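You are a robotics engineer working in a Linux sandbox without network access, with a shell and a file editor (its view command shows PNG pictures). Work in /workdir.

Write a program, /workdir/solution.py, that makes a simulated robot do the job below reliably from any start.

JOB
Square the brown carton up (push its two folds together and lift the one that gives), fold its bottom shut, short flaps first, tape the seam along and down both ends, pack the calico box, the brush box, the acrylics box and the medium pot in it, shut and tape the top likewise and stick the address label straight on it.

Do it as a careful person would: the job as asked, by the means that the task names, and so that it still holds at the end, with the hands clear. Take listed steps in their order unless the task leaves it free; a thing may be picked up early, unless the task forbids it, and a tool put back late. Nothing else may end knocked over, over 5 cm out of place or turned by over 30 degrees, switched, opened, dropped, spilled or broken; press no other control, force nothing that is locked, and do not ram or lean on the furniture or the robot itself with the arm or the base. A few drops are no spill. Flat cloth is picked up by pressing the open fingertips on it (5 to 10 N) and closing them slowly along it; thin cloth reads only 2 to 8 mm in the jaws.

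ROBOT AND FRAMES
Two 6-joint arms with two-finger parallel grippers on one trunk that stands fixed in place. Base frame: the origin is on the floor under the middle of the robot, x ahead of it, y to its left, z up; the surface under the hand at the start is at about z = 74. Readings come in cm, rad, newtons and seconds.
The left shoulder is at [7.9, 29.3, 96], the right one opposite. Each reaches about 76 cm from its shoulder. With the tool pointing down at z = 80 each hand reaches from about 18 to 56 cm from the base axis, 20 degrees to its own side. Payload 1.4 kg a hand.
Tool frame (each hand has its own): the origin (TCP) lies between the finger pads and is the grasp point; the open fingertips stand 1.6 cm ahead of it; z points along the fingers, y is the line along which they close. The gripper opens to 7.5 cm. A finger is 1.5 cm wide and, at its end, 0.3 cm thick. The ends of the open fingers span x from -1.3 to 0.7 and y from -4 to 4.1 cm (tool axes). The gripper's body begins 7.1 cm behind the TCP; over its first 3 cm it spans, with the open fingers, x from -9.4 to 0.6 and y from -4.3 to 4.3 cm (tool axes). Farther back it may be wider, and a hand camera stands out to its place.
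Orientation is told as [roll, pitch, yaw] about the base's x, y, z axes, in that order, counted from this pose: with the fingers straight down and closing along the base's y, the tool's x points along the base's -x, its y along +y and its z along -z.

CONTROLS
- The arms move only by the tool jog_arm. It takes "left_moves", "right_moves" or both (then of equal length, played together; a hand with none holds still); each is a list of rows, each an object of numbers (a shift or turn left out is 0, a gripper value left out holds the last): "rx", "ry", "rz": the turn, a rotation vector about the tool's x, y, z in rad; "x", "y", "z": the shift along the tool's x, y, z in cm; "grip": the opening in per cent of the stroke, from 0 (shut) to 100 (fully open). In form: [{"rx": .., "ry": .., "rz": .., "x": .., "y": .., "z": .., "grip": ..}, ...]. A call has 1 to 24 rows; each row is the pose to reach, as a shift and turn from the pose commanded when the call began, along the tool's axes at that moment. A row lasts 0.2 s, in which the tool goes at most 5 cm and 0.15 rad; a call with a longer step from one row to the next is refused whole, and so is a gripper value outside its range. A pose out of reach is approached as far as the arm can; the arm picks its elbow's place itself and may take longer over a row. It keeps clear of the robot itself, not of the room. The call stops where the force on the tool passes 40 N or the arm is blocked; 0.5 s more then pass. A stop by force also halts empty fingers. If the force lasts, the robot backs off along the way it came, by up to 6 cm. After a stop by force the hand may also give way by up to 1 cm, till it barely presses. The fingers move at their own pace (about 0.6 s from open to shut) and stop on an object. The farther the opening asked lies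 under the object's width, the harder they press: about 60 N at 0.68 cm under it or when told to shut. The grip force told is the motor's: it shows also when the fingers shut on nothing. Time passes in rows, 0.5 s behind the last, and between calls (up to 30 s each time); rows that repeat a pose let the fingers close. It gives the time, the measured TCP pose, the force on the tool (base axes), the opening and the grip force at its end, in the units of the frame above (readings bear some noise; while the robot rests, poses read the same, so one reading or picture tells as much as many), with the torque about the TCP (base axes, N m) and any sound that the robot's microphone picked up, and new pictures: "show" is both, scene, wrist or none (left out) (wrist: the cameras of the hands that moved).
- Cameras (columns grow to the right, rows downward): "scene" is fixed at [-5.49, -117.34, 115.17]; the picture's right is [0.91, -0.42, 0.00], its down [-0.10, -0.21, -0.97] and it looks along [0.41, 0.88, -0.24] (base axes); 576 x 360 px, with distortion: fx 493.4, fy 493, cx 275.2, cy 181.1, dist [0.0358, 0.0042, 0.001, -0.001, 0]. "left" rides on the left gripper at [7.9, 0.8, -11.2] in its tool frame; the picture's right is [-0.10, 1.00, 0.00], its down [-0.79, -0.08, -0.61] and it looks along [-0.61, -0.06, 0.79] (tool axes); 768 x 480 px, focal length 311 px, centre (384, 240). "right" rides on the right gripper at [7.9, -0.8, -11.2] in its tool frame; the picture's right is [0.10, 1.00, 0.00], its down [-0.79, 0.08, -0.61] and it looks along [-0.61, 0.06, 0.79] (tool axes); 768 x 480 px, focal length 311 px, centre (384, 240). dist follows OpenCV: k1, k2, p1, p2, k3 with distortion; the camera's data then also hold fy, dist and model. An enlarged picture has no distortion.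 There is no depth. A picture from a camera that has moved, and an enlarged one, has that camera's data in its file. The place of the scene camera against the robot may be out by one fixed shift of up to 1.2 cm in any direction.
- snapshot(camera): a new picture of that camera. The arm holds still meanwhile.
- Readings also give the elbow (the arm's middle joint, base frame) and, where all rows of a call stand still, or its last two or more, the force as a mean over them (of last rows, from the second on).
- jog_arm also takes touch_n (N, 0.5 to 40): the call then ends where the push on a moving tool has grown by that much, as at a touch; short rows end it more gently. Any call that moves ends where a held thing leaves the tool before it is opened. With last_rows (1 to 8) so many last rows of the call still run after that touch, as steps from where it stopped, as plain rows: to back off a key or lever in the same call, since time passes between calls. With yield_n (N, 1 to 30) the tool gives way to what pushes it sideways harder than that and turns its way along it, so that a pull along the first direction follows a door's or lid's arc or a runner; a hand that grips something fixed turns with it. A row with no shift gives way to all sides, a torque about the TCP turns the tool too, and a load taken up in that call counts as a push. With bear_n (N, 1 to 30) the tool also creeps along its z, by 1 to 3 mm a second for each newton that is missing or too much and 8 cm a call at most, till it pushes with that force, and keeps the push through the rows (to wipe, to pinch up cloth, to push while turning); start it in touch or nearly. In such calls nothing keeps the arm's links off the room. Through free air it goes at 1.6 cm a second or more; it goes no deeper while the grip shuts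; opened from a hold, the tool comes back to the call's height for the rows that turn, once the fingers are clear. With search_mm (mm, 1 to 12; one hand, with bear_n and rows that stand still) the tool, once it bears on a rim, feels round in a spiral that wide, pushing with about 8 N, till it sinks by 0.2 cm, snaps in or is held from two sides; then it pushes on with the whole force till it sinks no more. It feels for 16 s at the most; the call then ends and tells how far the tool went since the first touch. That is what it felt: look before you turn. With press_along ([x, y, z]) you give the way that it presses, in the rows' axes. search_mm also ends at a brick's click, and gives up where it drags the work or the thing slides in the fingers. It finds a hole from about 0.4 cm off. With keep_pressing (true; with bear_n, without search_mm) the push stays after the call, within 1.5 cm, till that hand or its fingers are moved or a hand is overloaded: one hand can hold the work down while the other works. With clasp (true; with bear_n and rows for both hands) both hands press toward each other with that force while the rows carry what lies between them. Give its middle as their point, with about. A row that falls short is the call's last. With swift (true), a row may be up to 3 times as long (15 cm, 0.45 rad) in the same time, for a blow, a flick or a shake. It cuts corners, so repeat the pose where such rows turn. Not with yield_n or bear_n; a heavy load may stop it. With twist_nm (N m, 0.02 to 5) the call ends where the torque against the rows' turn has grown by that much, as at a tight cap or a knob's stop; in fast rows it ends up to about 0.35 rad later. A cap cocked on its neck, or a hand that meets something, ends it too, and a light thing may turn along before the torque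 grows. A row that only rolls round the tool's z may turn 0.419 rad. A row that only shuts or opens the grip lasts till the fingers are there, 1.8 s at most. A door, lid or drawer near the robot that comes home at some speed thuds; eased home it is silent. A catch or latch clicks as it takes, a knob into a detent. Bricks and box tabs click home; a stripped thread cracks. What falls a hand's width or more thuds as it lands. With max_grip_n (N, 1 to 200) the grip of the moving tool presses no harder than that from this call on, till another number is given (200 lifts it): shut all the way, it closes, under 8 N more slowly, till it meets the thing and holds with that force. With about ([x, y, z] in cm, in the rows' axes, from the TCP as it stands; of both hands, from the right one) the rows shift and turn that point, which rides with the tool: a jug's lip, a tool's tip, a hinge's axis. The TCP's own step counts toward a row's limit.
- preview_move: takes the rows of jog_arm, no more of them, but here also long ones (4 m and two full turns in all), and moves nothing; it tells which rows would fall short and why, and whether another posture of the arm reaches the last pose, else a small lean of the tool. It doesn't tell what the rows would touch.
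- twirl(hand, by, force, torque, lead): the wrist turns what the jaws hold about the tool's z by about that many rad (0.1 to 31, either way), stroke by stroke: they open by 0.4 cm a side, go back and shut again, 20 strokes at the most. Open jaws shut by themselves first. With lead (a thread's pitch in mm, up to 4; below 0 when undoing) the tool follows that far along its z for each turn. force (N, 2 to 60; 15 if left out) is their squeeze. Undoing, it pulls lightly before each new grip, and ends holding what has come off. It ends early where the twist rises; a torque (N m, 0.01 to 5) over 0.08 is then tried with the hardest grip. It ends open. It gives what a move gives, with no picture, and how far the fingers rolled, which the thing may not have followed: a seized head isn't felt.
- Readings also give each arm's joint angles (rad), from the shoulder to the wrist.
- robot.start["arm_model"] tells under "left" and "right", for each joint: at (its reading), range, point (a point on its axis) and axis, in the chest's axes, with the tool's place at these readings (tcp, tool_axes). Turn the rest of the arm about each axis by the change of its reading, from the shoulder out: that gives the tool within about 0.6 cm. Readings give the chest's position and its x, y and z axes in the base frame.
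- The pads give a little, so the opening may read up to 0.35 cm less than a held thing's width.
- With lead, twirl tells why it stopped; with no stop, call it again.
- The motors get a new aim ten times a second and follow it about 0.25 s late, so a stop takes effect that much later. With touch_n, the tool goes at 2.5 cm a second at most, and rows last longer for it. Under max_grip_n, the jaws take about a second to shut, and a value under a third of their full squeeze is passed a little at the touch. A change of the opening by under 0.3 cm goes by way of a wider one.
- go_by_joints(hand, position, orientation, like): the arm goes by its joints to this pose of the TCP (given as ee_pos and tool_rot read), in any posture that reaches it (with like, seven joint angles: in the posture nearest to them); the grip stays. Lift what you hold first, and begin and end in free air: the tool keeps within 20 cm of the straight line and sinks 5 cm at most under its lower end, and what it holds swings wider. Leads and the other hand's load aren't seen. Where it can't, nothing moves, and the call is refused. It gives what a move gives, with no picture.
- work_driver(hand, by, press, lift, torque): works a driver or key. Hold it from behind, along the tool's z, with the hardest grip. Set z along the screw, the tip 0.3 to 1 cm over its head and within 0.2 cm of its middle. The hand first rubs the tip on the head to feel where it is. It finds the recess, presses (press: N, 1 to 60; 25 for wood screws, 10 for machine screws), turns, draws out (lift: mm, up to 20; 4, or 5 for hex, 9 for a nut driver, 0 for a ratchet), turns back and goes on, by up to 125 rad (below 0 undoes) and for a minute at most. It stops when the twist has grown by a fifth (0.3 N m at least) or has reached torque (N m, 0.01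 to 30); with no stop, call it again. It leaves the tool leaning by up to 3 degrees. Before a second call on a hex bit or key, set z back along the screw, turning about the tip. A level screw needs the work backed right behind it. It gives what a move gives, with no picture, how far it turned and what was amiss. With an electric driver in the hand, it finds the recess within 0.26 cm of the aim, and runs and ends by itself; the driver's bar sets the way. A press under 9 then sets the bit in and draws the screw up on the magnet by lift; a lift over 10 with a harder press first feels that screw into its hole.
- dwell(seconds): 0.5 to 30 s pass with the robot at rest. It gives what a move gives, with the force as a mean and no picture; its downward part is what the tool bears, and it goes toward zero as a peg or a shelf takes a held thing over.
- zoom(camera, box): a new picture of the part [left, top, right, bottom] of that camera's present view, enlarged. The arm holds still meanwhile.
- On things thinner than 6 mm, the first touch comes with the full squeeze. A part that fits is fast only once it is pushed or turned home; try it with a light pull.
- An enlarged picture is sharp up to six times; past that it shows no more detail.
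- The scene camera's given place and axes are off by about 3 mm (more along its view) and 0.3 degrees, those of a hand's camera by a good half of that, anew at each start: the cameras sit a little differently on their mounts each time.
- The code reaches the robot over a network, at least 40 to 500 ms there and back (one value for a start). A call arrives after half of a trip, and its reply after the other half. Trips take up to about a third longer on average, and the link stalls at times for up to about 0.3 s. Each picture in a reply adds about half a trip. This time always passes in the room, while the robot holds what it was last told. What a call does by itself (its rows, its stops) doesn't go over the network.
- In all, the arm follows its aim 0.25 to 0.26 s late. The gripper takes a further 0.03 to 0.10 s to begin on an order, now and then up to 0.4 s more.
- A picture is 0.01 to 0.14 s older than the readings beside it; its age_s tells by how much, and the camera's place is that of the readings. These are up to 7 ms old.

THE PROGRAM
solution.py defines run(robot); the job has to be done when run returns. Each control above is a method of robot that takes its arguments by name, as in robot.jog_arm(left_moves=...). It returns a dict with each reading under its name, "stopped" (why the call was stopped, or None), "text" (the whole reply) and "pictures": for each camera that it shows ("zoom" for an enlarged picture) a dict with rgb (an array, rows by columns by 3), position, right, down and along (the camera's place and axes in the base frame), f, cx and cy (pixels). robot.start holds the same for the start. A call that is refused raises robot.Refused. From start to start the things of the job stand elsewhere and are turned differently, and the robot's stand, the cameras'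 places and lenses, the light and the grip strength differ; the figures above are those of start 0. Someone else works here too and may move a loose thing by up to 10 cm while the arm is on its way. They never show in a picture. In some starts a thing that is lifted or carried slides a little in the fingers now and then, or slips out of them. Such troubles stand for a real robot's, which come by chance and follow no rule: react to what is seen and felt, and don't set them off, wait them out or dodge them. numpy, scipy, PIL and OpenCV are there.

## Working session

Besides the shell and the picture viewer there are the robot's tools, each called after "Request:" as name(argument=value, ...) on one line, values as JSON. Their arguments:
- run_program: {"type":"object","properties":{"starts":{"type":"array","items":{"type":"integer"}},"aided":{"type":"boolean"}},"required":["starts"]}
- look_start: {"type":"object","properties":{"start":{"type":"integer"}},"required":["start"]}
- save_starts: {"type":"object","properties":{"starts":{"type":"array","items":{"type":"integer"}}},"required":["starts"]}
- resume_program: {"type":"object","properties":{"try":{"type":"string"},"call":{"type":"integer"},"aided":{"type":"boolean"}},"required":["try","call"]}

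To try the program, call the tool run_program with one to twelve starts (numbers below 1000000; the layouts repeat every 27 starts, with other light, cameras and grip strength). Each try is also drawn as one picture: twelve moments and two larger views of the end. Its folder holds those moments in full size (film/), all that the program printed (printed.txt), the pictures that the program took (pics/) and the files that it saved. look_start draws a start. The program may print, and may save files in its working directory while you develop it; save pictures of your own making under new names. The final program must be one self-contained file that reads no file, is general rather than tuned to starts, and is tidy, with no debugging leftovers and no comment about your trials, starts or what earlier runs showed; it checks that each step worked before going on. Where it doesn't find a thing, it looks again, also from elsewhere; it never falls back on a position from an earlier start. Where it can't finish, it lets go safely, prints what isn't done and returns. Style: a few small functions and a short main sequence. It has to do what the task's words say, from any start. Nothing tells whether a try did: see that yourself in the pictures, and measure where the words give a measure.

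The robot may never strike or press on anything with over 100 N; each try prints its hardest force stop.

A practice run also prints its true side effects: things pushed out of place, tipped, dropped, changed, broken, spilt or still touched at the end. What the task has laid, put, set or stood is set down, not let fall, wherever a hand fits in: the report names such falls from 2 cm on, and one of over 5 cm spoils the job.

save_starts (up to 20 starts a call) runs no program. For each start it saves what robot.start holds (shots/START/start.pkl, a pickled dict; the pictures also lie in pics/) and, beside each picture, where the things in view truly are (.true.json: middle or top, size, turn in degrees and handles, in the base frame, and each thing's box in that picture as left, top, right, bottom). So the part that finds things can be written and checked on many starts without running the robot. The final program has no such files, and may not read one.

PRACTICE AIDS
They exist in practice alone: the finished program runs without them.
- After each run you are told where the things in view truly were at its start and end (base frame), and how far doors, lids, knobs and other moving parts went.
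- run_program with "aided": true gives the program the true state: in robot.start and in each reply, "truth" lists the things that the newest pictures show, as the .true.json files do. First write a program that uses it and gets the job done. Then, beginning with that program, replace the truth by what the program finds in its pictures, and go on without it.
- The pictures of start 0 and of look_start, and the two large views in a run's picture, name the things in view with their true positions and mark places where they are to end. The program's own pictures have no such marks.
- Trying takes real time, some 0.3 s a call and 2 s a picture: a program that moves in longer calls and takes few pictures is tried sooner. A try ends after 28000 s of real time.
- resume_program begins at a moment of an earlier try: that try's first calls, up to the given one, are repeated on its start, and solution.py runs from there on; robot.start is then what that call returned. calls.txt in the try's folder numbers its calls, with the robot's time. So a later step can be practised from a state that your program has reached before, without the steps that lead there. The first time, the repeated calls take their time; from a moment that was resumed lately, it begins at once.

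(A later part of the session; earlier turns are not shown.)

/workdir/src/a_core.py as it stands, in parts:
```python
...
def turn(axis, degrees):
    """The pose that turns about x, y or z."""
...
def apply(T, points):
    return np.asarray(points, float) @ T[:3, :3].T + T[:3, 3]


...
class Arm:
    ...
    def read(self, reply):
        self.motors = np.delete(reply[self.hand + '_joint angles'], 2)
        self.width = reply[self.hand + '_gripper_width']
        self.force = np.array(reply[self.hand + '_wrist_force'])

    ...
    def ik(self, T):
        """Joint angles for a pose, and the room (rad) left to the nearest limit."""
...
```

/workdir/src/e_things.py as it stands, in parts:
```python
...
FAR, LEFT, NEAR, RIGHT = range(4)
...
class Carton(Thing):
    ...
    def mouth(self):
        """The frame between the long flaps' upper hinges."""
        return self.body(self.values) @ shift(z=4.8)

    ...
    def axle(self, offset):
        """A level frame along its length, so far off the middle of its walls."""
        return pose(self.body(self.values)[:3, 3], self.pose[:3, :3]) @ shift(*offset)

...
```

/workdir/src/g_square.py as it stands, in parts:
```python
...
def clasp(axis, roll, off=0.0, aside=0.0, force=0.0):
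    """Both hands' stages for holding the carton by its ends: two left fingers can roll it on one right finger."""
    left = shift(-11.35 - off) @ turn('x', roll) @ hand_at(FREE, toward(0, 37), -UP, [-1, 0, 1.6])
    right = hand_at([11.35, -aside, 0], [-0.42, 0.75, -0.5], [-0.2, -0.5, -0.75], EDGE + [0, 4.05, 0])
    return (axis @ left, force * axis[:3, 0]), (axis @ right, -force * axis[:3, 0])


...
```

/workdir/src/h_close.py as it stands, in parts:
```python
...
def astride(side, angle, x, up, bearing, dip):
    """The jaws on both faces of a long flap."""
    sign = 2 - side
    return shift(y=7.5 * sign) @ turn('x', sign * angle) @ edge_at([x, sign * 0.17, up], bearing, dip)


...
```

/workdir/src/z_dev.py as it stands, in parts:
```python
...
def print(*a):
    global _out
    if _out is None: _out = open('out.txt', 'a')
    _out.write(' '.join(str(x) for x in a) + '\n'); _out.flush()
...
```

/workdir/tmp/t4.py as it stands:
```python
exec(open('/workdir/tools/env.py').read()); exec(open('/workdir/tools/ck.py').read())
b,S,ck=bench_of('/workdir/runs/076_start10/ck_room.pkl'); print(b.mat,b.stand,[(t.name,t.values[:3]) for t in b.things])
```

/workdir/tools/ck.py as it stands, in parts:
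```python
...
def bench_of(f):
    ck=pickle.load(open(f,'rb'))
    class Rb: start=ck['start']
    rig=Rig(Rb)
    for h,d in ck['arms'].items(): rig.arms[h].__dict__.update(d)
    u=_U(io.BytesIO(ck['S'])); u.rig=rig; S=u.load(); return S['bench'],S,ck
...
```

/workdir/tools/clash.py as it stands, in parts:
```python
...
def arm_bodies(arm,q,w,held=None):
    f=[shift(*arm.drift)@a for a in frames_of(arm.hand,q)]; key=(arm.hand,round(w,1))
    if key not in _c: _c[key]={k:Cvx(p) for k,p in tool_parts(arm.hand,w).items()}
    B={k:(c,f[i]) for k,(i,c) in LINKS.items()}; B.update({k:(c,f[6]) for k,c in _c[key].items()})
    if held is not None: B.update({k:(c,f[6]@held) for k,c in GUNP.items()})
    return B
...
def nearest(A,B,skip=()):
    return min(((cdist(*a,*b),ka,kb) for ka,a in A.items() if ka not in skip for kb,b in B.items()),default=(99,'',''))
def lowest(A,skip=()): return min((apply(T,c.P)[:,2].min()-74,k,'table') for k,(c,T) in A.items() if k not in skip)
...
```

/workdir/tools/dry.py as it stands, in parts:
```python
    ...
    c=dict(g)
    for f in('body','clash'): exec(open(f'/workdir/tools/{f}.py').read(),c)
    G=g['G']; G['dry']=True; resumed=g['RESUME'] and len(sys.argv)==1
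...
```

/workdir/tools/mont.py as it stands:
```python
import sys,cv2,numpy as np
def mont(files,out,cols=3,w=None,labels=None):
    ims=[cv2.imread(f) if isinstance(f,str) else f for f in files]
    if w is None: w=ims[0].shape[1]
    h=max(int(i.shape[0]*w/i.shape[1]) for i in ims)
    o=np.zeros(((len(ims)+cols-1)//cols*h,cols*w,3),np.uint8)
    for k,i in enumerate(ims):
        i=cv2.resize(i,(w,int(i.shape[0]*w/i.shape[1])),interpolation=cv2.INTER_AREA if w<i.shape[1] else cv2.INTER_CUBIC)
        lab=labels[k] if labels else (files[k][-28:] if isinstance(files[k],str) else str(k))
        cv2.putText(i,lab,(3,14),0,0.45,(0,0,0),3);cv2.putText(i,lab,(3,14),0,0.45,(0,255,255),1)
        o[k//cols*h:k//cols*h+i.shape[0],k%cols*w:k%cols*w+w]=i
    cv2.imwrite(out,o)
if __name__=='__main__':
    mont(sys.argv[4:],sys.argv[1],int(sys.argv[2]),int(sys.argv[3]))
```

```bash
cd /workdir && cat > tmp/t.py <<'EOF'
exec(open('/workdir/tools/env.py').read())
for f in('ck','body','clash'): exec(open(f'/workdir/tools/{f}.py').read())
b,S,ck=bench_of('runs/092_start10/ck_bottom.pkl'); c=b.carton; L=b.rig.left
def rep(T):
    q=L.ik(T)[0]; B=arm_bodies(L,q,6.5); d=nearest(B,{'beam':TRUNK['beam']},('upper',)); return f'{d[0]:.1f} {d[1]} J4 {q[3]:.2f} J5 {q[4]:.2f} low {lowest(B)[0]:.1f}'
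for pl in ((44.1,-16.6,-40),(45.7,-15,-42),(43.5,-16,-35)):
  c.values=np.r_[pl,90,0,0,0,0,2]; ax=c.axle((0,-1.3,0))
  print(pl,[ (r,o,rep(clasp(ax,r,o)[0][0])[:9]) for r in (45,35,25) for o in (3,2)])
c.values=np.r_[45.7,-15,-42,90,0,0,0,0,3]; ax=c.axle(apply(turn('x',-90),(0,-1.3,0)))
for r in (-45,-55,-65): print(r,[rep(clasp(ax,r,o)[0][0]) for o in (0,2,3)])
for pl in ((44.1,-14.6,-46.8),(45.7,-15,-42),(43.5,-15,-42)):
  c.values[:3]=pl
  for side in (LEFT,RIGHT): print(pl,side,[(a,d,rep(c.mouth@astride(side,a,-7.7,4.8,0,d))[:17]) for a,d in ((77,14),(77,20),(74,20),(74,26))])
EOF
python3 tmp/t.py | tr -d "'"; cat src/i_pack.py
```

```text
(44.1, -16.6, -40) [(45, 3, 1.6 motor), (45, 2, 2.3 motor), (35, 3, 3.5 motor), (35, 2, 4.1 motor), (25, 3, 5.3 motor), (25, 2, 5.1 br J4)]
(45.7, -15, -42) [(45, 3, 3.5 motor), (45, 2, 4.2 motor), (35, 3, 5.1 motor), (35, 2, 5.1 br J4), (25, 3, 5.9 motor), (25, 2, 6.1 j4 J4)]
(43.5, -16, -35) [(45, 3, 0.4 motor), (45, 2, 1.2 motor), (35, 3, 2.4 motor), (35, 2, 3.0 motor), (25, 3, 4.2 motor), (25, 2, 4.7 motor)]
-45 [9.7 br J4 -0.89 J5 1.08 low 3.0, 8.9 br J4 -0.95 J5 1.08 low 3.0, 8.8 j4 J4 -0.98 J5 1.08 low 3.0]
-55 [10.3 j4 J4 -1.04 J5 0.97 low 2.8, 9.4 j4 J4 -1.10 J5 0.96 low 2.8, 8.8 j4 J4 -1.13 J5 0.96 low 2.8]
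-65 [10.3 cam J4 -1.22 J5 0.87 low 2.7, 9.9 cam J4 -1.29 J5 0.86 low 2.7, 9.4 cam J4 -1.32 J5 0.86 low 2.7]
(44.1, -14.6, -46.8) 1 [(77, 14, 4.1 j4 J4 -1.55 J), (77, 20, 3.9 j4 J4 -1.44 J), (74, 20, 4.0 j4 J4 -1.40 J), (74, 26, 4.1 j4 J4 -1.27 J)]
(44.1, -14.6, -46.8) 3 [(77, 14, 7.4 cam J4 -1.60 ), (77, 20, 8.3 cam J4 -1.51 ), (74, 20, 8.0 cam J4 -1.47 ), (74, 26, 9.4 cam J4 -1.36 )]
(45.7, -15, -42) 1 [(77, 14, 4.8 j4 J4 -1.47 J), (77, 20, 4.7 j4 J4 -1.36 J), (74, 20, 4.8 j4 J4 -1.31 J), (74, 26, 5.0 j4 J4 -1.18 J)]
(45.7, -15, -42) 3 [(77, 14, 7.6 cam J4 -1.57 ), (77, 20, 8.7 cam J4 -1.49 ), (74, 20, 8.4 cam J4 -1.45 ), (74, 26, 9.4 cam J4 -1.35 )]
(43.5, -15, -42) 1 [(77, 14, 3.0 j4 J4 -1.49 J), (77, 20, 2.9 j4 J4 -1.38 J), (74, 20, 3.0 j4 J4 -1.33 J), (74, 26, 3.2 j4 J4 -1.19 J)]
(43.5, -15, -42) 3 [(77, 14, 6.5 j4 J4 -1.63 J), (77, 20, 6.9 cam J4 -1.55 ), (74, 20, 6.8 cam J4 -1.50 ), (74, 26, 7.8 cam J4 -1.41 )]


# ---------------------------------------------------------------- packing and labelling

def packing_style(bench, thing, T, y):
    """How the right hand can grasp a thing at a pose so that both fit into the carton, or None."""
    styles = {(bearing, along, lean, side): abs(lean) / 20 for bearing, along, lean, side in thing.styles()
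              if -20 <= lean <= 10 and abs(0.19 * lean + along) < 2 - thing.size[0] / 35 * (along != 0) and side * y >= 0}
    return next((style for cost, _, style in bench.holds(thing, T, [bench.rig.right], styles) if cost < 2.5), None)


def lower_in(bench, lean, y, z):
    """Set the held thing down in the carton, so far from its middle and so high."""
    rig, carton, arm, thing = bench.rig, bench.carton, bench.rig.right, bench.rig.right.load

    def inside(y, z):
        return carton.pose @ shift(0, y, z) @ thing.grasp(0, -0.19 * lean, lean, 2.6 * y)
    rig.swing(right=inside(0, 19.5), over=19.5)
    bench.locate(carton); print('inhand',thing.name[:3],lean,inhand(thing))
    rig.move(right=inside(0, 18.5), speed=6)
    rig.settle('right', tries=1)
    rig.move(right=[inside(0, 7.5), inside(y, 7), inside(y, z - 0.2)], speed=9); say('in','r')
    require(arm.pose[2, 3] < inside(y, 9.4 - thing.size[2])[2, 3], f'the {thing.name} does not go in')
    let_go(rig, arm, 1)
    bench.things.remove(thing)
    rig.move(right=[inside(0, 10), inside(0, 18)]); say('out'); shot('out',cams='r')


def seen_inside(bench, thing):
    """Whether a thing's colour shows in the open carton."""
    view = bench.look_at(bench.rig.right, bench.carton.pose[:3, 3], 38, 90, bench.carton.values[2])
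    return chart([view], thing.colours, bench.carton.pose @ shift(-10, -7, 4), (20, 14), 1)[0].sum() > 5


def bring_near(bench, thing, y):
    """Lay a thing where the right hand can take it; other goods make way if they have to."""
    wish = np.r_[apply(on_table(*bench.stand), [-20, 7, 0])[:2], 30]
    others = [other for other in bench.others(thing) if other in bench.goods]
    others.sort(key=lambda other: -np.linalg.norm(other.values[:2] - wish[:2]))
    while not carry(bench, thing, (
            place for place in bench.places(thing, wish, range(-180, 180, 20), bench.others(thing), 2, reach=12)
            if all(packing_style(bench, thing, shift(d, d) @ on_table(*place), y) for d in (0.6, -0.6)))):
        require(others, f'the {thing.name} cannot be brought near')
        set_aside(bench, others.pop(), [relay(bench)])


def pack(bench, thing, y, z):
    """Put a thing in the carton with the right hand."""
    if not packing_style(bench, thing, bench.locate(thing), y):
        bring_near(bench, thing, y)
    style = packing_style(bench, thing, thing.pose, y); print('style',thing.name[:3],style and _v(style),thing.values)
    require(style, f'the {thing.name} is out of reach')
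    take(bench, thing, bench.rig.right, thing.grasp(*style))
    lower_in(bench, style[2], y, z)


def pack_goods(bench):
    """Pack the goods in two stacks: the brush box on the calico box, the pot on the acrylics box."""
    for thing, y, z in zip(bench.goods, (-3.7, -3.7, 3.2, 3.2), (0.75, 4.35, 0.75, 4.15)):
        if thing in bench.things and thing.lost and seen_inside(bench, thing):
            bench.things.remove(thing)
        if thing in bench.things:
            stand_carton(bench, UPRIGHT)
            pack(bench, thing, y, z)
    bench.locate(bench.carton)


def label_grasp(bench):
    """The hand's pose on the label's free end, as straight and as level as reach and room allow."""
    B = bench.label.pose @ shift(-3.1, 0, 7.45)
    for dip, bearing, side in sorted(lattice(range(15, 36, 4), range(-80, 1, 10), (90, -90)),
                                     key=lambda way: way @ [1, -0.5, -0.1]):
        grasp = hand_at(FREE, toward(bearing, dip), toward(bearing + side, 0))
        path = [B @ shift(*step) @ grasp for step in (-5 * toward(bearing, 0), FREE, (-8, 0, 1))]
        if all(bench.rig.left.ik(T)[1] > 0.02 and bench.clearance(apply(T, hull(3)), bench.label) > 1.2 for T in path):
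            return grasp, bearing
    raise Unfinished('the label is out of reach')


def peel_label(bench):
    """Pinch the label's free end and draw it off its feeder; gives the hand's pose on it."""
    rig = bench.rig
    B = bench.locate(bench.label) @ shift(-3.1, 0, 7.45)
    grasp, bearing = label_grasp(bench)
    bench.visit(rig.left, B @ shift(*-5 * toward(bearing, 0)) @ grasp, 3)
    rig.settle('left')
    rig.move(B @ grasp, speed=4, hold=2)
    rig.grip(10, left=0); say(f'pinch {bearing}','l'); shot('pinch',cams='l')
    rig.move([B @ shift(x, 0, z) @ grasp for x, z in ((-3, 0.3), (-8, 1), (-9, 8))], speed=4); shot('peeled',cams='l')
    return grasp


def stick_label(bench):
    """Lay the label on the left long flap, far end first, and dab it down."""
    rig, grasp = bench.rig, peel_label(bench)
    K = bench.carton.mouth @ shift(0, 4.3, 0.35)

    def held(x, z):
        return K @ shift(x, 0, z) @ turn('y', 18) @ grasp

    def dab(x, z, press=0):
        return K @ hand_at([x, 0, z], toward(120, 50), -UP), -press * UP
    rig.swing(held(-0.8, 5.5), dab(8, 4)[0], over=K[2, 3] - TABLE + 8, grips=dict(right=0))
    rig.settle(*HANDS)
    rig.move([held(-1, 4.5), held(-1.9, 3), held(-2.3, 2), held(-2.4, 1)], speed=3); shot('low',K[:3,3],14)
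    rig.move(right=[dab(3, 2), dab(3, 0.3), dab(3, 0.3, 6)], speed=6)
    rig.move(held(-2.4, 1.6), grips=dict(left=1.6), hold=2)
    rig.move([held(-2.4, 1.6) @ shift(z=-back) for back in (2.5, 7)], speed=4)
    for x in (0, -3, 3):
        rig.move(right=[(rig.right.fk(rig.right.goal), FREE), shift(z=1.5) @ rig.right.fk(rig.right.goal),
                        dab(x, 1.8), dab(x, 0.3), dab(x, 0.3, 7)], speed=8, hold=2)
    rig.move(right=[dab(3, 0.3), dab(3, 4)])
    check_label(bench)


def check_label(bench):
    """Check that the label lies straight on the carton's top."""
    C = bench.locate(bench.carton)
    label = Thing('stuck label', ['white'], [block((-4.5, 4.5), (-3, 3), (10.25, 10.35))],
                  values=(*apply(C, [0, 4.3, 0])[:2], bench.carton.values[2]))
    if not label.find([bench.view], 6):
        bench.locate(label)
    print('label',_v((inv(C)@label.pose)[:2,3]),round(wrap(label.values[2]-bench.carton.values[2],180),1))
    require(abs(wrap(label.values[2] - bench.carton.values[2], 180)) < 8, 'the label is askew')
```

```bash
cd /workdir && cp -r src bak/src_092 && wc -l src/*.py && cat src/a_core.py
```

```text
  417 src/a_core.py
  163 src/b_calib.py
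   20 src/c_survey.py
  137 src/d_see.py
  175 src/e_things.py
  164 src/f_bench.py
  193 src/g_square.py
  316 src/h_close.py
  124 src/i_pack.py
   39 src/j_main.py
  132 src/z_dev.py
 1880 total
import contextlib
import itertools
import re

import cv2
import numpy as np
from scipy import sparse
from scipy.optimize import least_squares
from scipy.sparse.csgraph import connected_components
from scipy.spatial.transform import Rotation

HANDS = ('left', 'right')
TABLE = 74.0

# ---------------------------------------------------------------- geometry


def turn(axis, degrees):
    """The pose that turns about x, y or z."""
    i, j = {'x': (1, 2), 'y': (2, 0), 'z': (0, 1)}[axis]
    c, s = np.cos(np.radians(degrees)), np.sin(np.radians(degrees))
    T = np.eye(4)
    T[i, i], T[i, j], T[j, i], T[j, j] = c, -s, s, c
    return T


def shift(x=0.0, y=0.0, z=0.0):
    T = np.eye(4)
    T[:3, 3] = x, y, z
    return T


def pose(position, R):
    T = shift(*position)
    T[:3, :3] = R
    return T


def inv(T):
    return pose(-T[:3, :3].T @ T[:3, 3], T[:3, :3].T)


def apply(T, points):
    return np.asarray(points, float) @ T[:3, :3].T + T[:3, 3]


def unit(v):
    return np.asarray(v, float) / np.linalg.norm(v, axis=-1, keepdims=True)


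def rotvec(R):
    return Rotation.from_matrix(R[:3, :3]).as_rotvec()


def matrix(vector):
    return cv2.Rodrigues(np.asarray(vector, float))[0]


def blend(A, B, s):
    return pose(A[:3, 3] * (1 - s) + B[:3, 3] * s, matrix(s * rotvec(B @ inv(A))) @ A[:3, :3])


def gap(A, B):
    """Distance (cm) and angle (degrees) between two poses."""
    cosine = (np.trace(A[:3, :3].T @ B[:3, :3]) - 1) / 2
    return np.linalg.norm(A[:3, 3] - B[:3, 3]), np.degrees(np.arccos(np.clip(cosine, -1, 1)))


def wrap(degrees, period=360.0):
    return (degrees + period / 2) % period - period / 2


def heading(v):
    return np.degrees(np.arctan2(v[1], v[0]))


def toward(bearing, dip):
    return (turn('z', bearing) @ turn('y', dip))[:3, 0]


def on_table(x, y, bearing):
    return shift(x, y, TABLE) @ turn('z', bearing)


def lattice(*axes):
    return np.stack(np.meshgrid(*axes, indexing='ij'), -1).reshape(-1, len(axes)).astype(float)


# ---------------------------------------------------------------- the arms

LIMITS = np.array([[-2.583, 3.019], [-1.536, 2.059], [0.56, 3.054],
                   [-1.536, 1.536], [0.035, 3.107], [-2.059, 2.059]])
FRICTION = np.radians([0.35, 1.1, 0.96, 0.83, 0.72, 0.62])  # how far each motor trails its aim
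PLAY = np.radians([0.36, 0.1, 0.06, 0.38, 0.36, 0.87])      # how far each link can trail its motor
LEAD = FRICTION + PLAY * np.tanh(FRICTION / 0.01)
STIFFNESS = np.array([8000, 8000, 8000, 1000, 1000, 1000])  # N cm per rad
TIP = np.array([-0.3, 0.0, 1.6])
EDGE = np.array([0.55, 0.0, 1.6])                           # the end of the fingers' straight edge
DOWN = turn('y', 180)
FREE = np.zeros(3)
UP = np.array([0.0, 0.0, 1.0])
PARK = {'left': [-0.3, -0.5, 1.85, 1.2, 1.57, 0], 'right': [-0.45, -0.35, 1.85, 1.2, 1.57, 0]}


def hull(width):
    """Points on the outside of a hand with its jaws so far open."""
    finger = [[x, width / 2 + y, z] for back, y, z in ((-1, 0.3, 1.6), (-2.9, 0.8, -2), (-6, 1.4, -4.5), (-9.4, 2.1, -7))
              for x in (back, back / 2, 0.6)]
    return np.r_[finger, np.multiply(finger, [1, -1, 1]), lattice((-9.4, -4.4, 0.6), (-4.4, 0, 4.4), (-7.1, -10)),
                 lattice((5, 9.6), (-1.9, 1.9), (-10.4, -12.9)), lattice((-8, -1), (-3.5, 3.5), (-14, -19))]


class Unfinished(Exception):
    """A step of the job has not worked."""


def require(condition, trouble):
    if not condition:
        raise Unfinished(trouble)


class Arm:
    """One arm's kinematics and what is known of its state."""

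    def __init__(self, hand, start):
        self.hand, self.side = hand, 1 if hand == 'right' else -1
        self.base = np.array([6.0, -30.0 * self.side, 96.0])
        self.offset, self.drift = np.zeros(6), np.zeros(3)
        self.hold(None)
        self.read(start)
        self.sent, self.astray = self.motors, False
        self.relax()
        view = start['pictures'][hand]
        axes = Rotation.from_matrix(np.array([view['right'], view['down'], view['along']]).T)
        self.camera = inv(self.fk(self.motors)) @ pose(view['position'], axes.as_matrix())
        self.grey = np.median(view['rgb'][380:450, 250:500], axis=(0, 1))   # the gripper's own colour

    def read(self, reply):
        self.motors = np.delete(reply[self.hand + '_joint angles'], 2)
        self.width = reply[self.hand + '_gripper_width']
        self.force = np.array(reply[self.hand + '_wrist_force'])

    def hold(self, thing, grasp=None):
        self.load, self.grasp, self.tip = thing, grasp, TIP

    def check_load(self):
        thing = self.load
        if thing and np.abs(self.width - thing.size[1:] + 0.1).min() > 0.6:
            self.hold(None)
            thing.lost = True
            raise Unfinished(f'the {thing.name} is not in the fingers')

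    def relax(self):
        """Aim at where the arm is."""
        self.aim, self.goal = self.motors, self.joints
        self.lead, self.bias, self.give = np.zeros((3, 6))
        self.push = np.zeros(3)

    def row(self, aim, width):
        step = inv(self.fk(self.sent)) @ self.fk(aim)
        row = dict(zip(('x', 'y', 'z', 'rx', 'ry', 'rz'), map(float, np.r_[step[:3, 3], rotvec(step)])))
        return row if width is None else dict(row, grip=float(np.clip(width / 0.075, 0, 100)))

    @property
    def joints(self):
        """The true joint angles: the motors', their zero errors and the gears' play."""
        return self.motors + self.offset + PLAY * np.tanh((self.motors - self.sent) / 0.01)

    @property
    def pose(self):
        return self.fk(self.joints)

    @property
    def lag(self):
        return gap(self.pose, self.fk(self.goal))[0]

    def bracing(self, way, share=0.6):
        """Stages in which the hand stays and meets a share of the other hand's sideways push along a way."""
        return [(self.fk(self.goal), self.push * UP - [share, share, 0] * push) for _, push in way]

    def chain(self, q):
        """The tool's pose, and a point on and the direction of each joint's axis."""
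        d, s = np.degrees(q), self.side
        links = [shift(*self.base + self.drift) @ turn('z', s * d[0]), shift(2) @ turn('y', d[1]),
                 shift(z=26.4) @ turn('y', d[2]), shift(-6, 0, 24.5) @ turn('y', d[3]),
                 shift(z=7.4) @ turn('x', s * (d[4] - 90)), turn('z', s * d[5])]
        frames = np.array(list(itertools.accumulate(links, np.matmul)))
        axes = frames[range(6), :3, [2, 1, 1, 1, 0, 2]] * np.array([s, 1, 1, 1, s, s])[:, None]
        return frames[5] @ shift(4.4, 0, 16.63), frames[:, :3, 3], axes

    def fk(self, q):
        return self.chain(q)[0]

    def ik(self, T):
        """Joint angles for a pose, and the room (rad) left to the nearest limit."""
        wrist = apply(T, [-4.4, 0, -16.63]) - self.base - self.drift
        yaw = np.arctan2(wrist[1], wrist[0])
        R = (turn('z', -np.degrees(yaw)) @ T)[:3, :3]
        pitch = np.arctan2(R[0, 2], R[2, 2]) % (2 * np.pi)
        bend = -np.arcsin(np.clip(R[1, 2], -1, 1))
        roll = np.arctan2(R[1, 0], R[1, 1])
        r = np.hypot(*wrist[:2]) - 2 - 7.4 * np.sin(pitch)
        z = wrist[2] - 7.4 * np.cos(pitch)
        upper, fore, crook = 26.4, np.hypot(24.5, 6), np.arctan2(6, 24.5)
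        cosine = (r * r + z * z - upper ** 2 - fore ** 2) / (2 * upper * fore)
        elbow = np.arccos(np.clip(cosine, -1, 1))
        lift = np.arctan2(r, z) - np.arctan2(fore * np.sin(elbow), upper + fore * np.cos(elbow))
        q = np.array([self.side * yaw, lift, elbow + crook, pitch - lift - elbow - crook,
                      np.pi / 2 + self.side * bend, self.side * roll])
        motors = q - self.offset
        room = min(np.min(motors - LIMITS[:, 0]), np.min(LIMITS[:, 1] - motors))
        return q, room - 3 * max(cosine - 1, 0)

    def outline(self, T, width):
        """Points on the outside of the hand, its wrist motor and the forearm at a pose."""
        _, points, axes = self.chain(self.ik(T)[0])
        spine = np.r_[[points[4] - 6.5 * self.side * axes[4]], np.linspace(points[2], points[3], 5)]
        return np.r_[apply(T, hull(width)), np.concatenate(spine[:, None] + lattice(*[(-3, 3)] * 3))]

    def extent(self):
        """Points on the outside of the hand and of its load, in the tool's frame."""
        return np.r_[hull(self.width), apply(inv(self.grasp), self.load.foot())] if self.load else hull(self.width)

    def vantage(self, target, distance, slope=85, bearing=None):
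        """The posture in which the camera sees a point from a distance, as near to that slope as it can."""
        facing = shift(*target) @ turn('z', heading(target - self.base) if bearing is None else bearing)
        sight = self.camera @ turn('x', 15) @ turn('z', -90) @ shift(z=distance)
        options = [(*self.ik(facing @ turn('y', 90 + dip) @ turn('z', roll) @ inv(sight)), abs(dip - slope))
                   for dip in range(20, 95, 5) for roll in (0, 45, -45, 90, -90)]
        return max(options, key=lambda option: 300 * min(option[1], 0.08) - option[2])[0]

    def within_reach(self, T, room=0.05):
        """A pose, turned outward about the tip as far as the reach demands."""
        tip = apply(T, self.tip)
        axis = unit(np.cross(T[:3, 2], tip - self.base))
        leans = [0] if self.ik(T)[1] > room else np.arange(0, 0.9, 0.025)
        options = {lean: pose(tip, matrix(lean * axis)) @ shift(*-tip) @ T for lean in leans}
        return options[max(leans, key=lambda lean: min(self.ik(options[lean])[1], room) - 0.5 * lean)]

    def posture(self, end):
        """The joint angles nearest to a pose, or to other joint angles, within the limits."""
        return np.clip(self.ik(self.within_reach(end))[0] if np.ndim(end) == 2 else end, *LIMITS.T + self.offset)

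    def route(self, end, over):
        """Postures that take the hand and its load up to a height over the table, across and down to an end."""
        def raised(q, share=1.0):
            T, rise = self.fk(q), 0
            for _ in range(2):
                rise += max(TABLE + over - apply(self.fk(self.posture(shift(z=rise) @ T)), extent)[:, 2].min(), 0)
            return self.posture(shift(z=share * rise) @ T) if share * rise > 0 else q
        end, shares, extent = self.posture(end), (0, 0.2, 0.4, 0.7), self.extent()
        return np.array([raised(self.goal, s) for s in shares] + [raised(q) for q in np.linspace(self.goal, end, 7)]
                        + [raised(end, s) for s in shares[::-1]])

    def stages(self, way):
        """The (pose, push) pairs of a way, from the present goal on."""
        stages = [(self.fk(self.goal), self.push)]
        for stage in way if isinstance(way, list) else [way]:
            T, push = stage if isinstance(stage, tuple) else (stage, stages[-1][1])
            stages.append((T, np.array(push, float)))
        return stages

    def aim_for(self, q, push):
        """The motors' aim that takes the joints on to q against their friction."""
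        self.push = push
        give = self.strain(q)
        self.lead = np.clip(self.lead + 4 * (q - self.goal) + give - self.give, -LEAD, LEAD)
        self.goal, self.give = q, give
        aim = q - self.offset + self.lead + self.bias + give
        return np.clip(aim, LIMITS[:, 0] + 0.01, LIMITS[:, 1] - 0.01)

    def strain(self, q):
        """How far the soft joints give under the load and under the push that the tip is to exert."""
        T, points, axes = self.chain(q)
        torques = np.cross(axes, apply(T, self.tip) - points) @ self.push
        if self.load:
            middle = apply(T @ inv(self.grasp), self.load.solids[-1].mean(0))
            torques += np.cross(axes, middle - points)[:, 2] * self.load.weight
        return torques / STIFFNESS

    def felt(self):
        """The push that the tip exerts, told by how far the joints are off their aims."""
        T, points, axes = self.chain(self.joints)
        give = np.cross(axes, apply(T, self.tip) - points) / STIFFNESS[:, None]
        extra = self.sent - self.motors - self.strain(self.joints) - self.lead * FRICTION / LEAD
        return self.push + np.linalg.lstsq(give / FRICTION[:, None], extra / FRICTION, rcond=None)[0]


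class Rig:
    """Moves the hands along paths of true poses and takes pictures."""

    def __init__(self, robot):
        self.robot = robot
        self.arms = {hand: Arm(hand, robot.start) for hand in HANDS}
        self.left, self.right = self.arms['left'], self.arms['right']
        self.reply = robot.start

    def free_arms(self):
        return [arm for arm in self.arms.values() if not (arm.load or arm.push.any())]

    def play(self, aims, grips=None, **options):
        """Run rows of motor aims, with jaw widths spread over them."""
        count = max(map(len, aims.values()))
        rows = [{hand: [aims[hand][i] if hand in aims else arm.aim, None] for hand, arm in self.arms.items()}
                for i in range(count)]
        for hand, widths in (grips or {}).items():
            widths = np.atleast_1d(widths)
            for row, s in zip(rows, np.linspace(0, 1, count)):
                row[hand][1] = np.interp(s, np.linspace(0, 1, len(widths)), widths)
        for hand, arm in self.arms.items():
            arm.aim = rows[-1][hand][0]
        interruptions = 0
        while rows:
            rows = self.subdivide(rows)
            hands = [hand for hand, arm in self.arms.items() if hand in aims or np.any(arm.sent != arm.aim)]
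            stopped = self.send(rows[:24], hands, **options)
            done = re.search(r'row (\d+)', stopped)
            rows = rows[min(int(done[1]) if done else 24, len(rows)) - ('left the tool' in stopped):]
            interruptions += bool(stopped)
            strained = 'blocked' in stopped and len(self.free_arms()) < 2
            require(interruptions < 6 and (strained or re.search('^$|left the tool|out of reach', stopped)), stopped)

    def send(self, rows, hands, **options):
        """Run rows in one call; tells what cut them short, if anything did."""
        moves = {hand + '_moves': [self.arms[hand].row(*row[hand]) for row in rows] for hand in hands}
        self.reply = self.robot.jog_arm(**moves, **options)
        stopped, short = self.reply['stopped'], re.findall('out of reach.*', self.reply['text'])
        for hand, arm in self.arms.items():
            arm.read(self.reply)
            arm.sent = arm.motors if stopped else rows[-1][hand][0]
            arm.astray = not stopped and (arm.astray or short and hand in hands)
            if arm.astray:
                self.anchor(arm)
        for arm in self.arms.values():
            arm.check_load()
        return stopped or ' '.join(short)

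    def anchor(self, arm):
        """Rows that fall short leave the commanded pose unknown: make it the measured one."""
        arm.sent = arm.motors + arm.give + arm.lead / 2
        position, orientation, like = (self.reply[arm.hand + key] for key in ('_ee_pos', '_tool_rot', '_joint angles'))
        with contextlib.suppress(self.robot.Refused):
            self.robot.go_by_joints(hand=arm.hand, position=position, orientation=orientation, like=like)
            arm.sent, arm.astray = arm.motors, False

    def subdivide(self, rows):
        """Split rows that are longer than the controller allows."""
        short, last = [], {hand: arm.sent for hand, arm in self.arms.items()}
        for row in rows:
            gaps = [gap(arm.fk(last[hand]), arm.fk(row[hand][0])) for hand, arm in self.arms.items()]
            n = int(np.max(np.array(gaps) / [4.6, 7.9])) + 1
            short += [{hand: [q + (last[hand] - q) * i / n, width] for hand, (q, width) in row.items()}
                      for i in reversed(range(n))]
            last = {hand: row[hand][0] for hand in row}
        return short

    def run_joints(self, paths, grips=None, hold=1, **options):
        aims = {hand: [self.arms[hand].aim_for(*step) for step in path] for hand, path in paths.items()}
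        self.play({hand: a + a[-1:] * hold for hand, a in aims.items()}, grips, **options)

    def move(self, left=None, right=None, speed=15.0, **options):
        """Straight moves through a stage or a list of stages; two lists run in step.

        A stage is a pose, or a pose and the push that the tip is to exert there."""
        ways = {hand: self.arms[hand].stages(way) for hand, way in zip(HANDS, (left, right)) if way is not None}
        paths = {hand: [] for hand in ways}
        for k in range(1, max(map(len, ways.values()))):
            legs = {hand: way[k - 1] + way[k] for hand, way in ways.items()}
            sizes = np.array([(*gap(A, B), np.linalg.norm(b - a)) for A, a, B, b in legs.values()])
            n = int(np.max(sizes / [0.2 * speed, min(7.0, 0.8 * speed), 2.1])) + 1
            for (hand, (A, a, B, b)), s in itertools.product(legs.items(), np.arange(1, n + 1) / n):
                paths[hand].append((self.arms[hand].posture(blend(A, B, s)), a + s * (b - a)))
        self.run_joints(paths, **options)

    def swing(self, left=None, right=None, over=0.0, **options):
        """Moves by the joints to poses or joint angles, keeping so high over the table on the way."""
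        routes = {hand: self.arms[hand].route(end, over) for hand, end in zip(HANDS, (left, right)) if end is not None}
        steps = {hand: np.abs(np.diff(route, axis=0)).max(1) for hand, route in routes.items()}
        gone = {hand: np.r_[0, np.cumsum(step + np.minimum(step, 0.04))] for hand, step in steps.items()}
        shares = np.sin(np.linspace(0, np.pi / 2, int(max(g[-1] for g in gone.values()) / 0.22) + 3)[1:]) ** 2
        paths = {hand: np.transpose([np.interp(shares * gone[hand][-1], gone[hand], joint) for joint in route.T])
                 for hand, route in routes.items()}
        for hand in paths:
            self.arms[hand].bias = np.zeros(6)
        self.run_joints({hand: [(q, FREE) for q in path] for hand, path in paths.items()}, **options)

    def settle(self, *hands, within=0.2, tries=3):
        """Correct what friction and load leave between the hands and their goals."""
        for _ in range(tries):
            aims = {}
            for hand in hands:
                arm = self.arms[hand]
                distance, angle = gap(arm.pose, arm.fk(arm.goal))
                if distance > within or angle > 6 * within:
                    miss = arm.goal - arm.joints
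                    least = np.where(miss * arm.lead > 0, 0.002, 0.004)
                    miss[(np.abs(miss) < least) | (np.abs(arm.aim[:, None] - LIMITS).min(1) < 0.011)] = 0
                    arm.lead = np.where(miss * arm.lead < 0.8 * np.abs(miss) * LEAD, 0.8 * np.sign(miss) * LEAD, arm.lead)
                    arm.bias = arm.bias + 0.8 * miss
                    aims[hand] = [arm.aim_for(arm.goal, arm.push)] * 2
            if not aims:
                return
            self.play(aims)

    def grip(self, force=200, **widths):
        self.play({hand: [self.arms[hand].aim] * 2 for hand in widths}, widths, max_grip_n=force)

    def look(self, camera):
        picture = self.robot.snapshot(camera=camera)['pictures'][camera]
        return View(picture, self.arms.get(camera))


def hand_at(point, along, camera_side, own=TIP):
    """The tool pose with its own point at a point, the fingers along one way and the camera on another side."""
    z = unit(along)
    y = unit(np.cross(z, camera_side))
    return pose(point, np.c_[np.cross(y, z), y, z]) @ shift(*-np.asarray(own))
```

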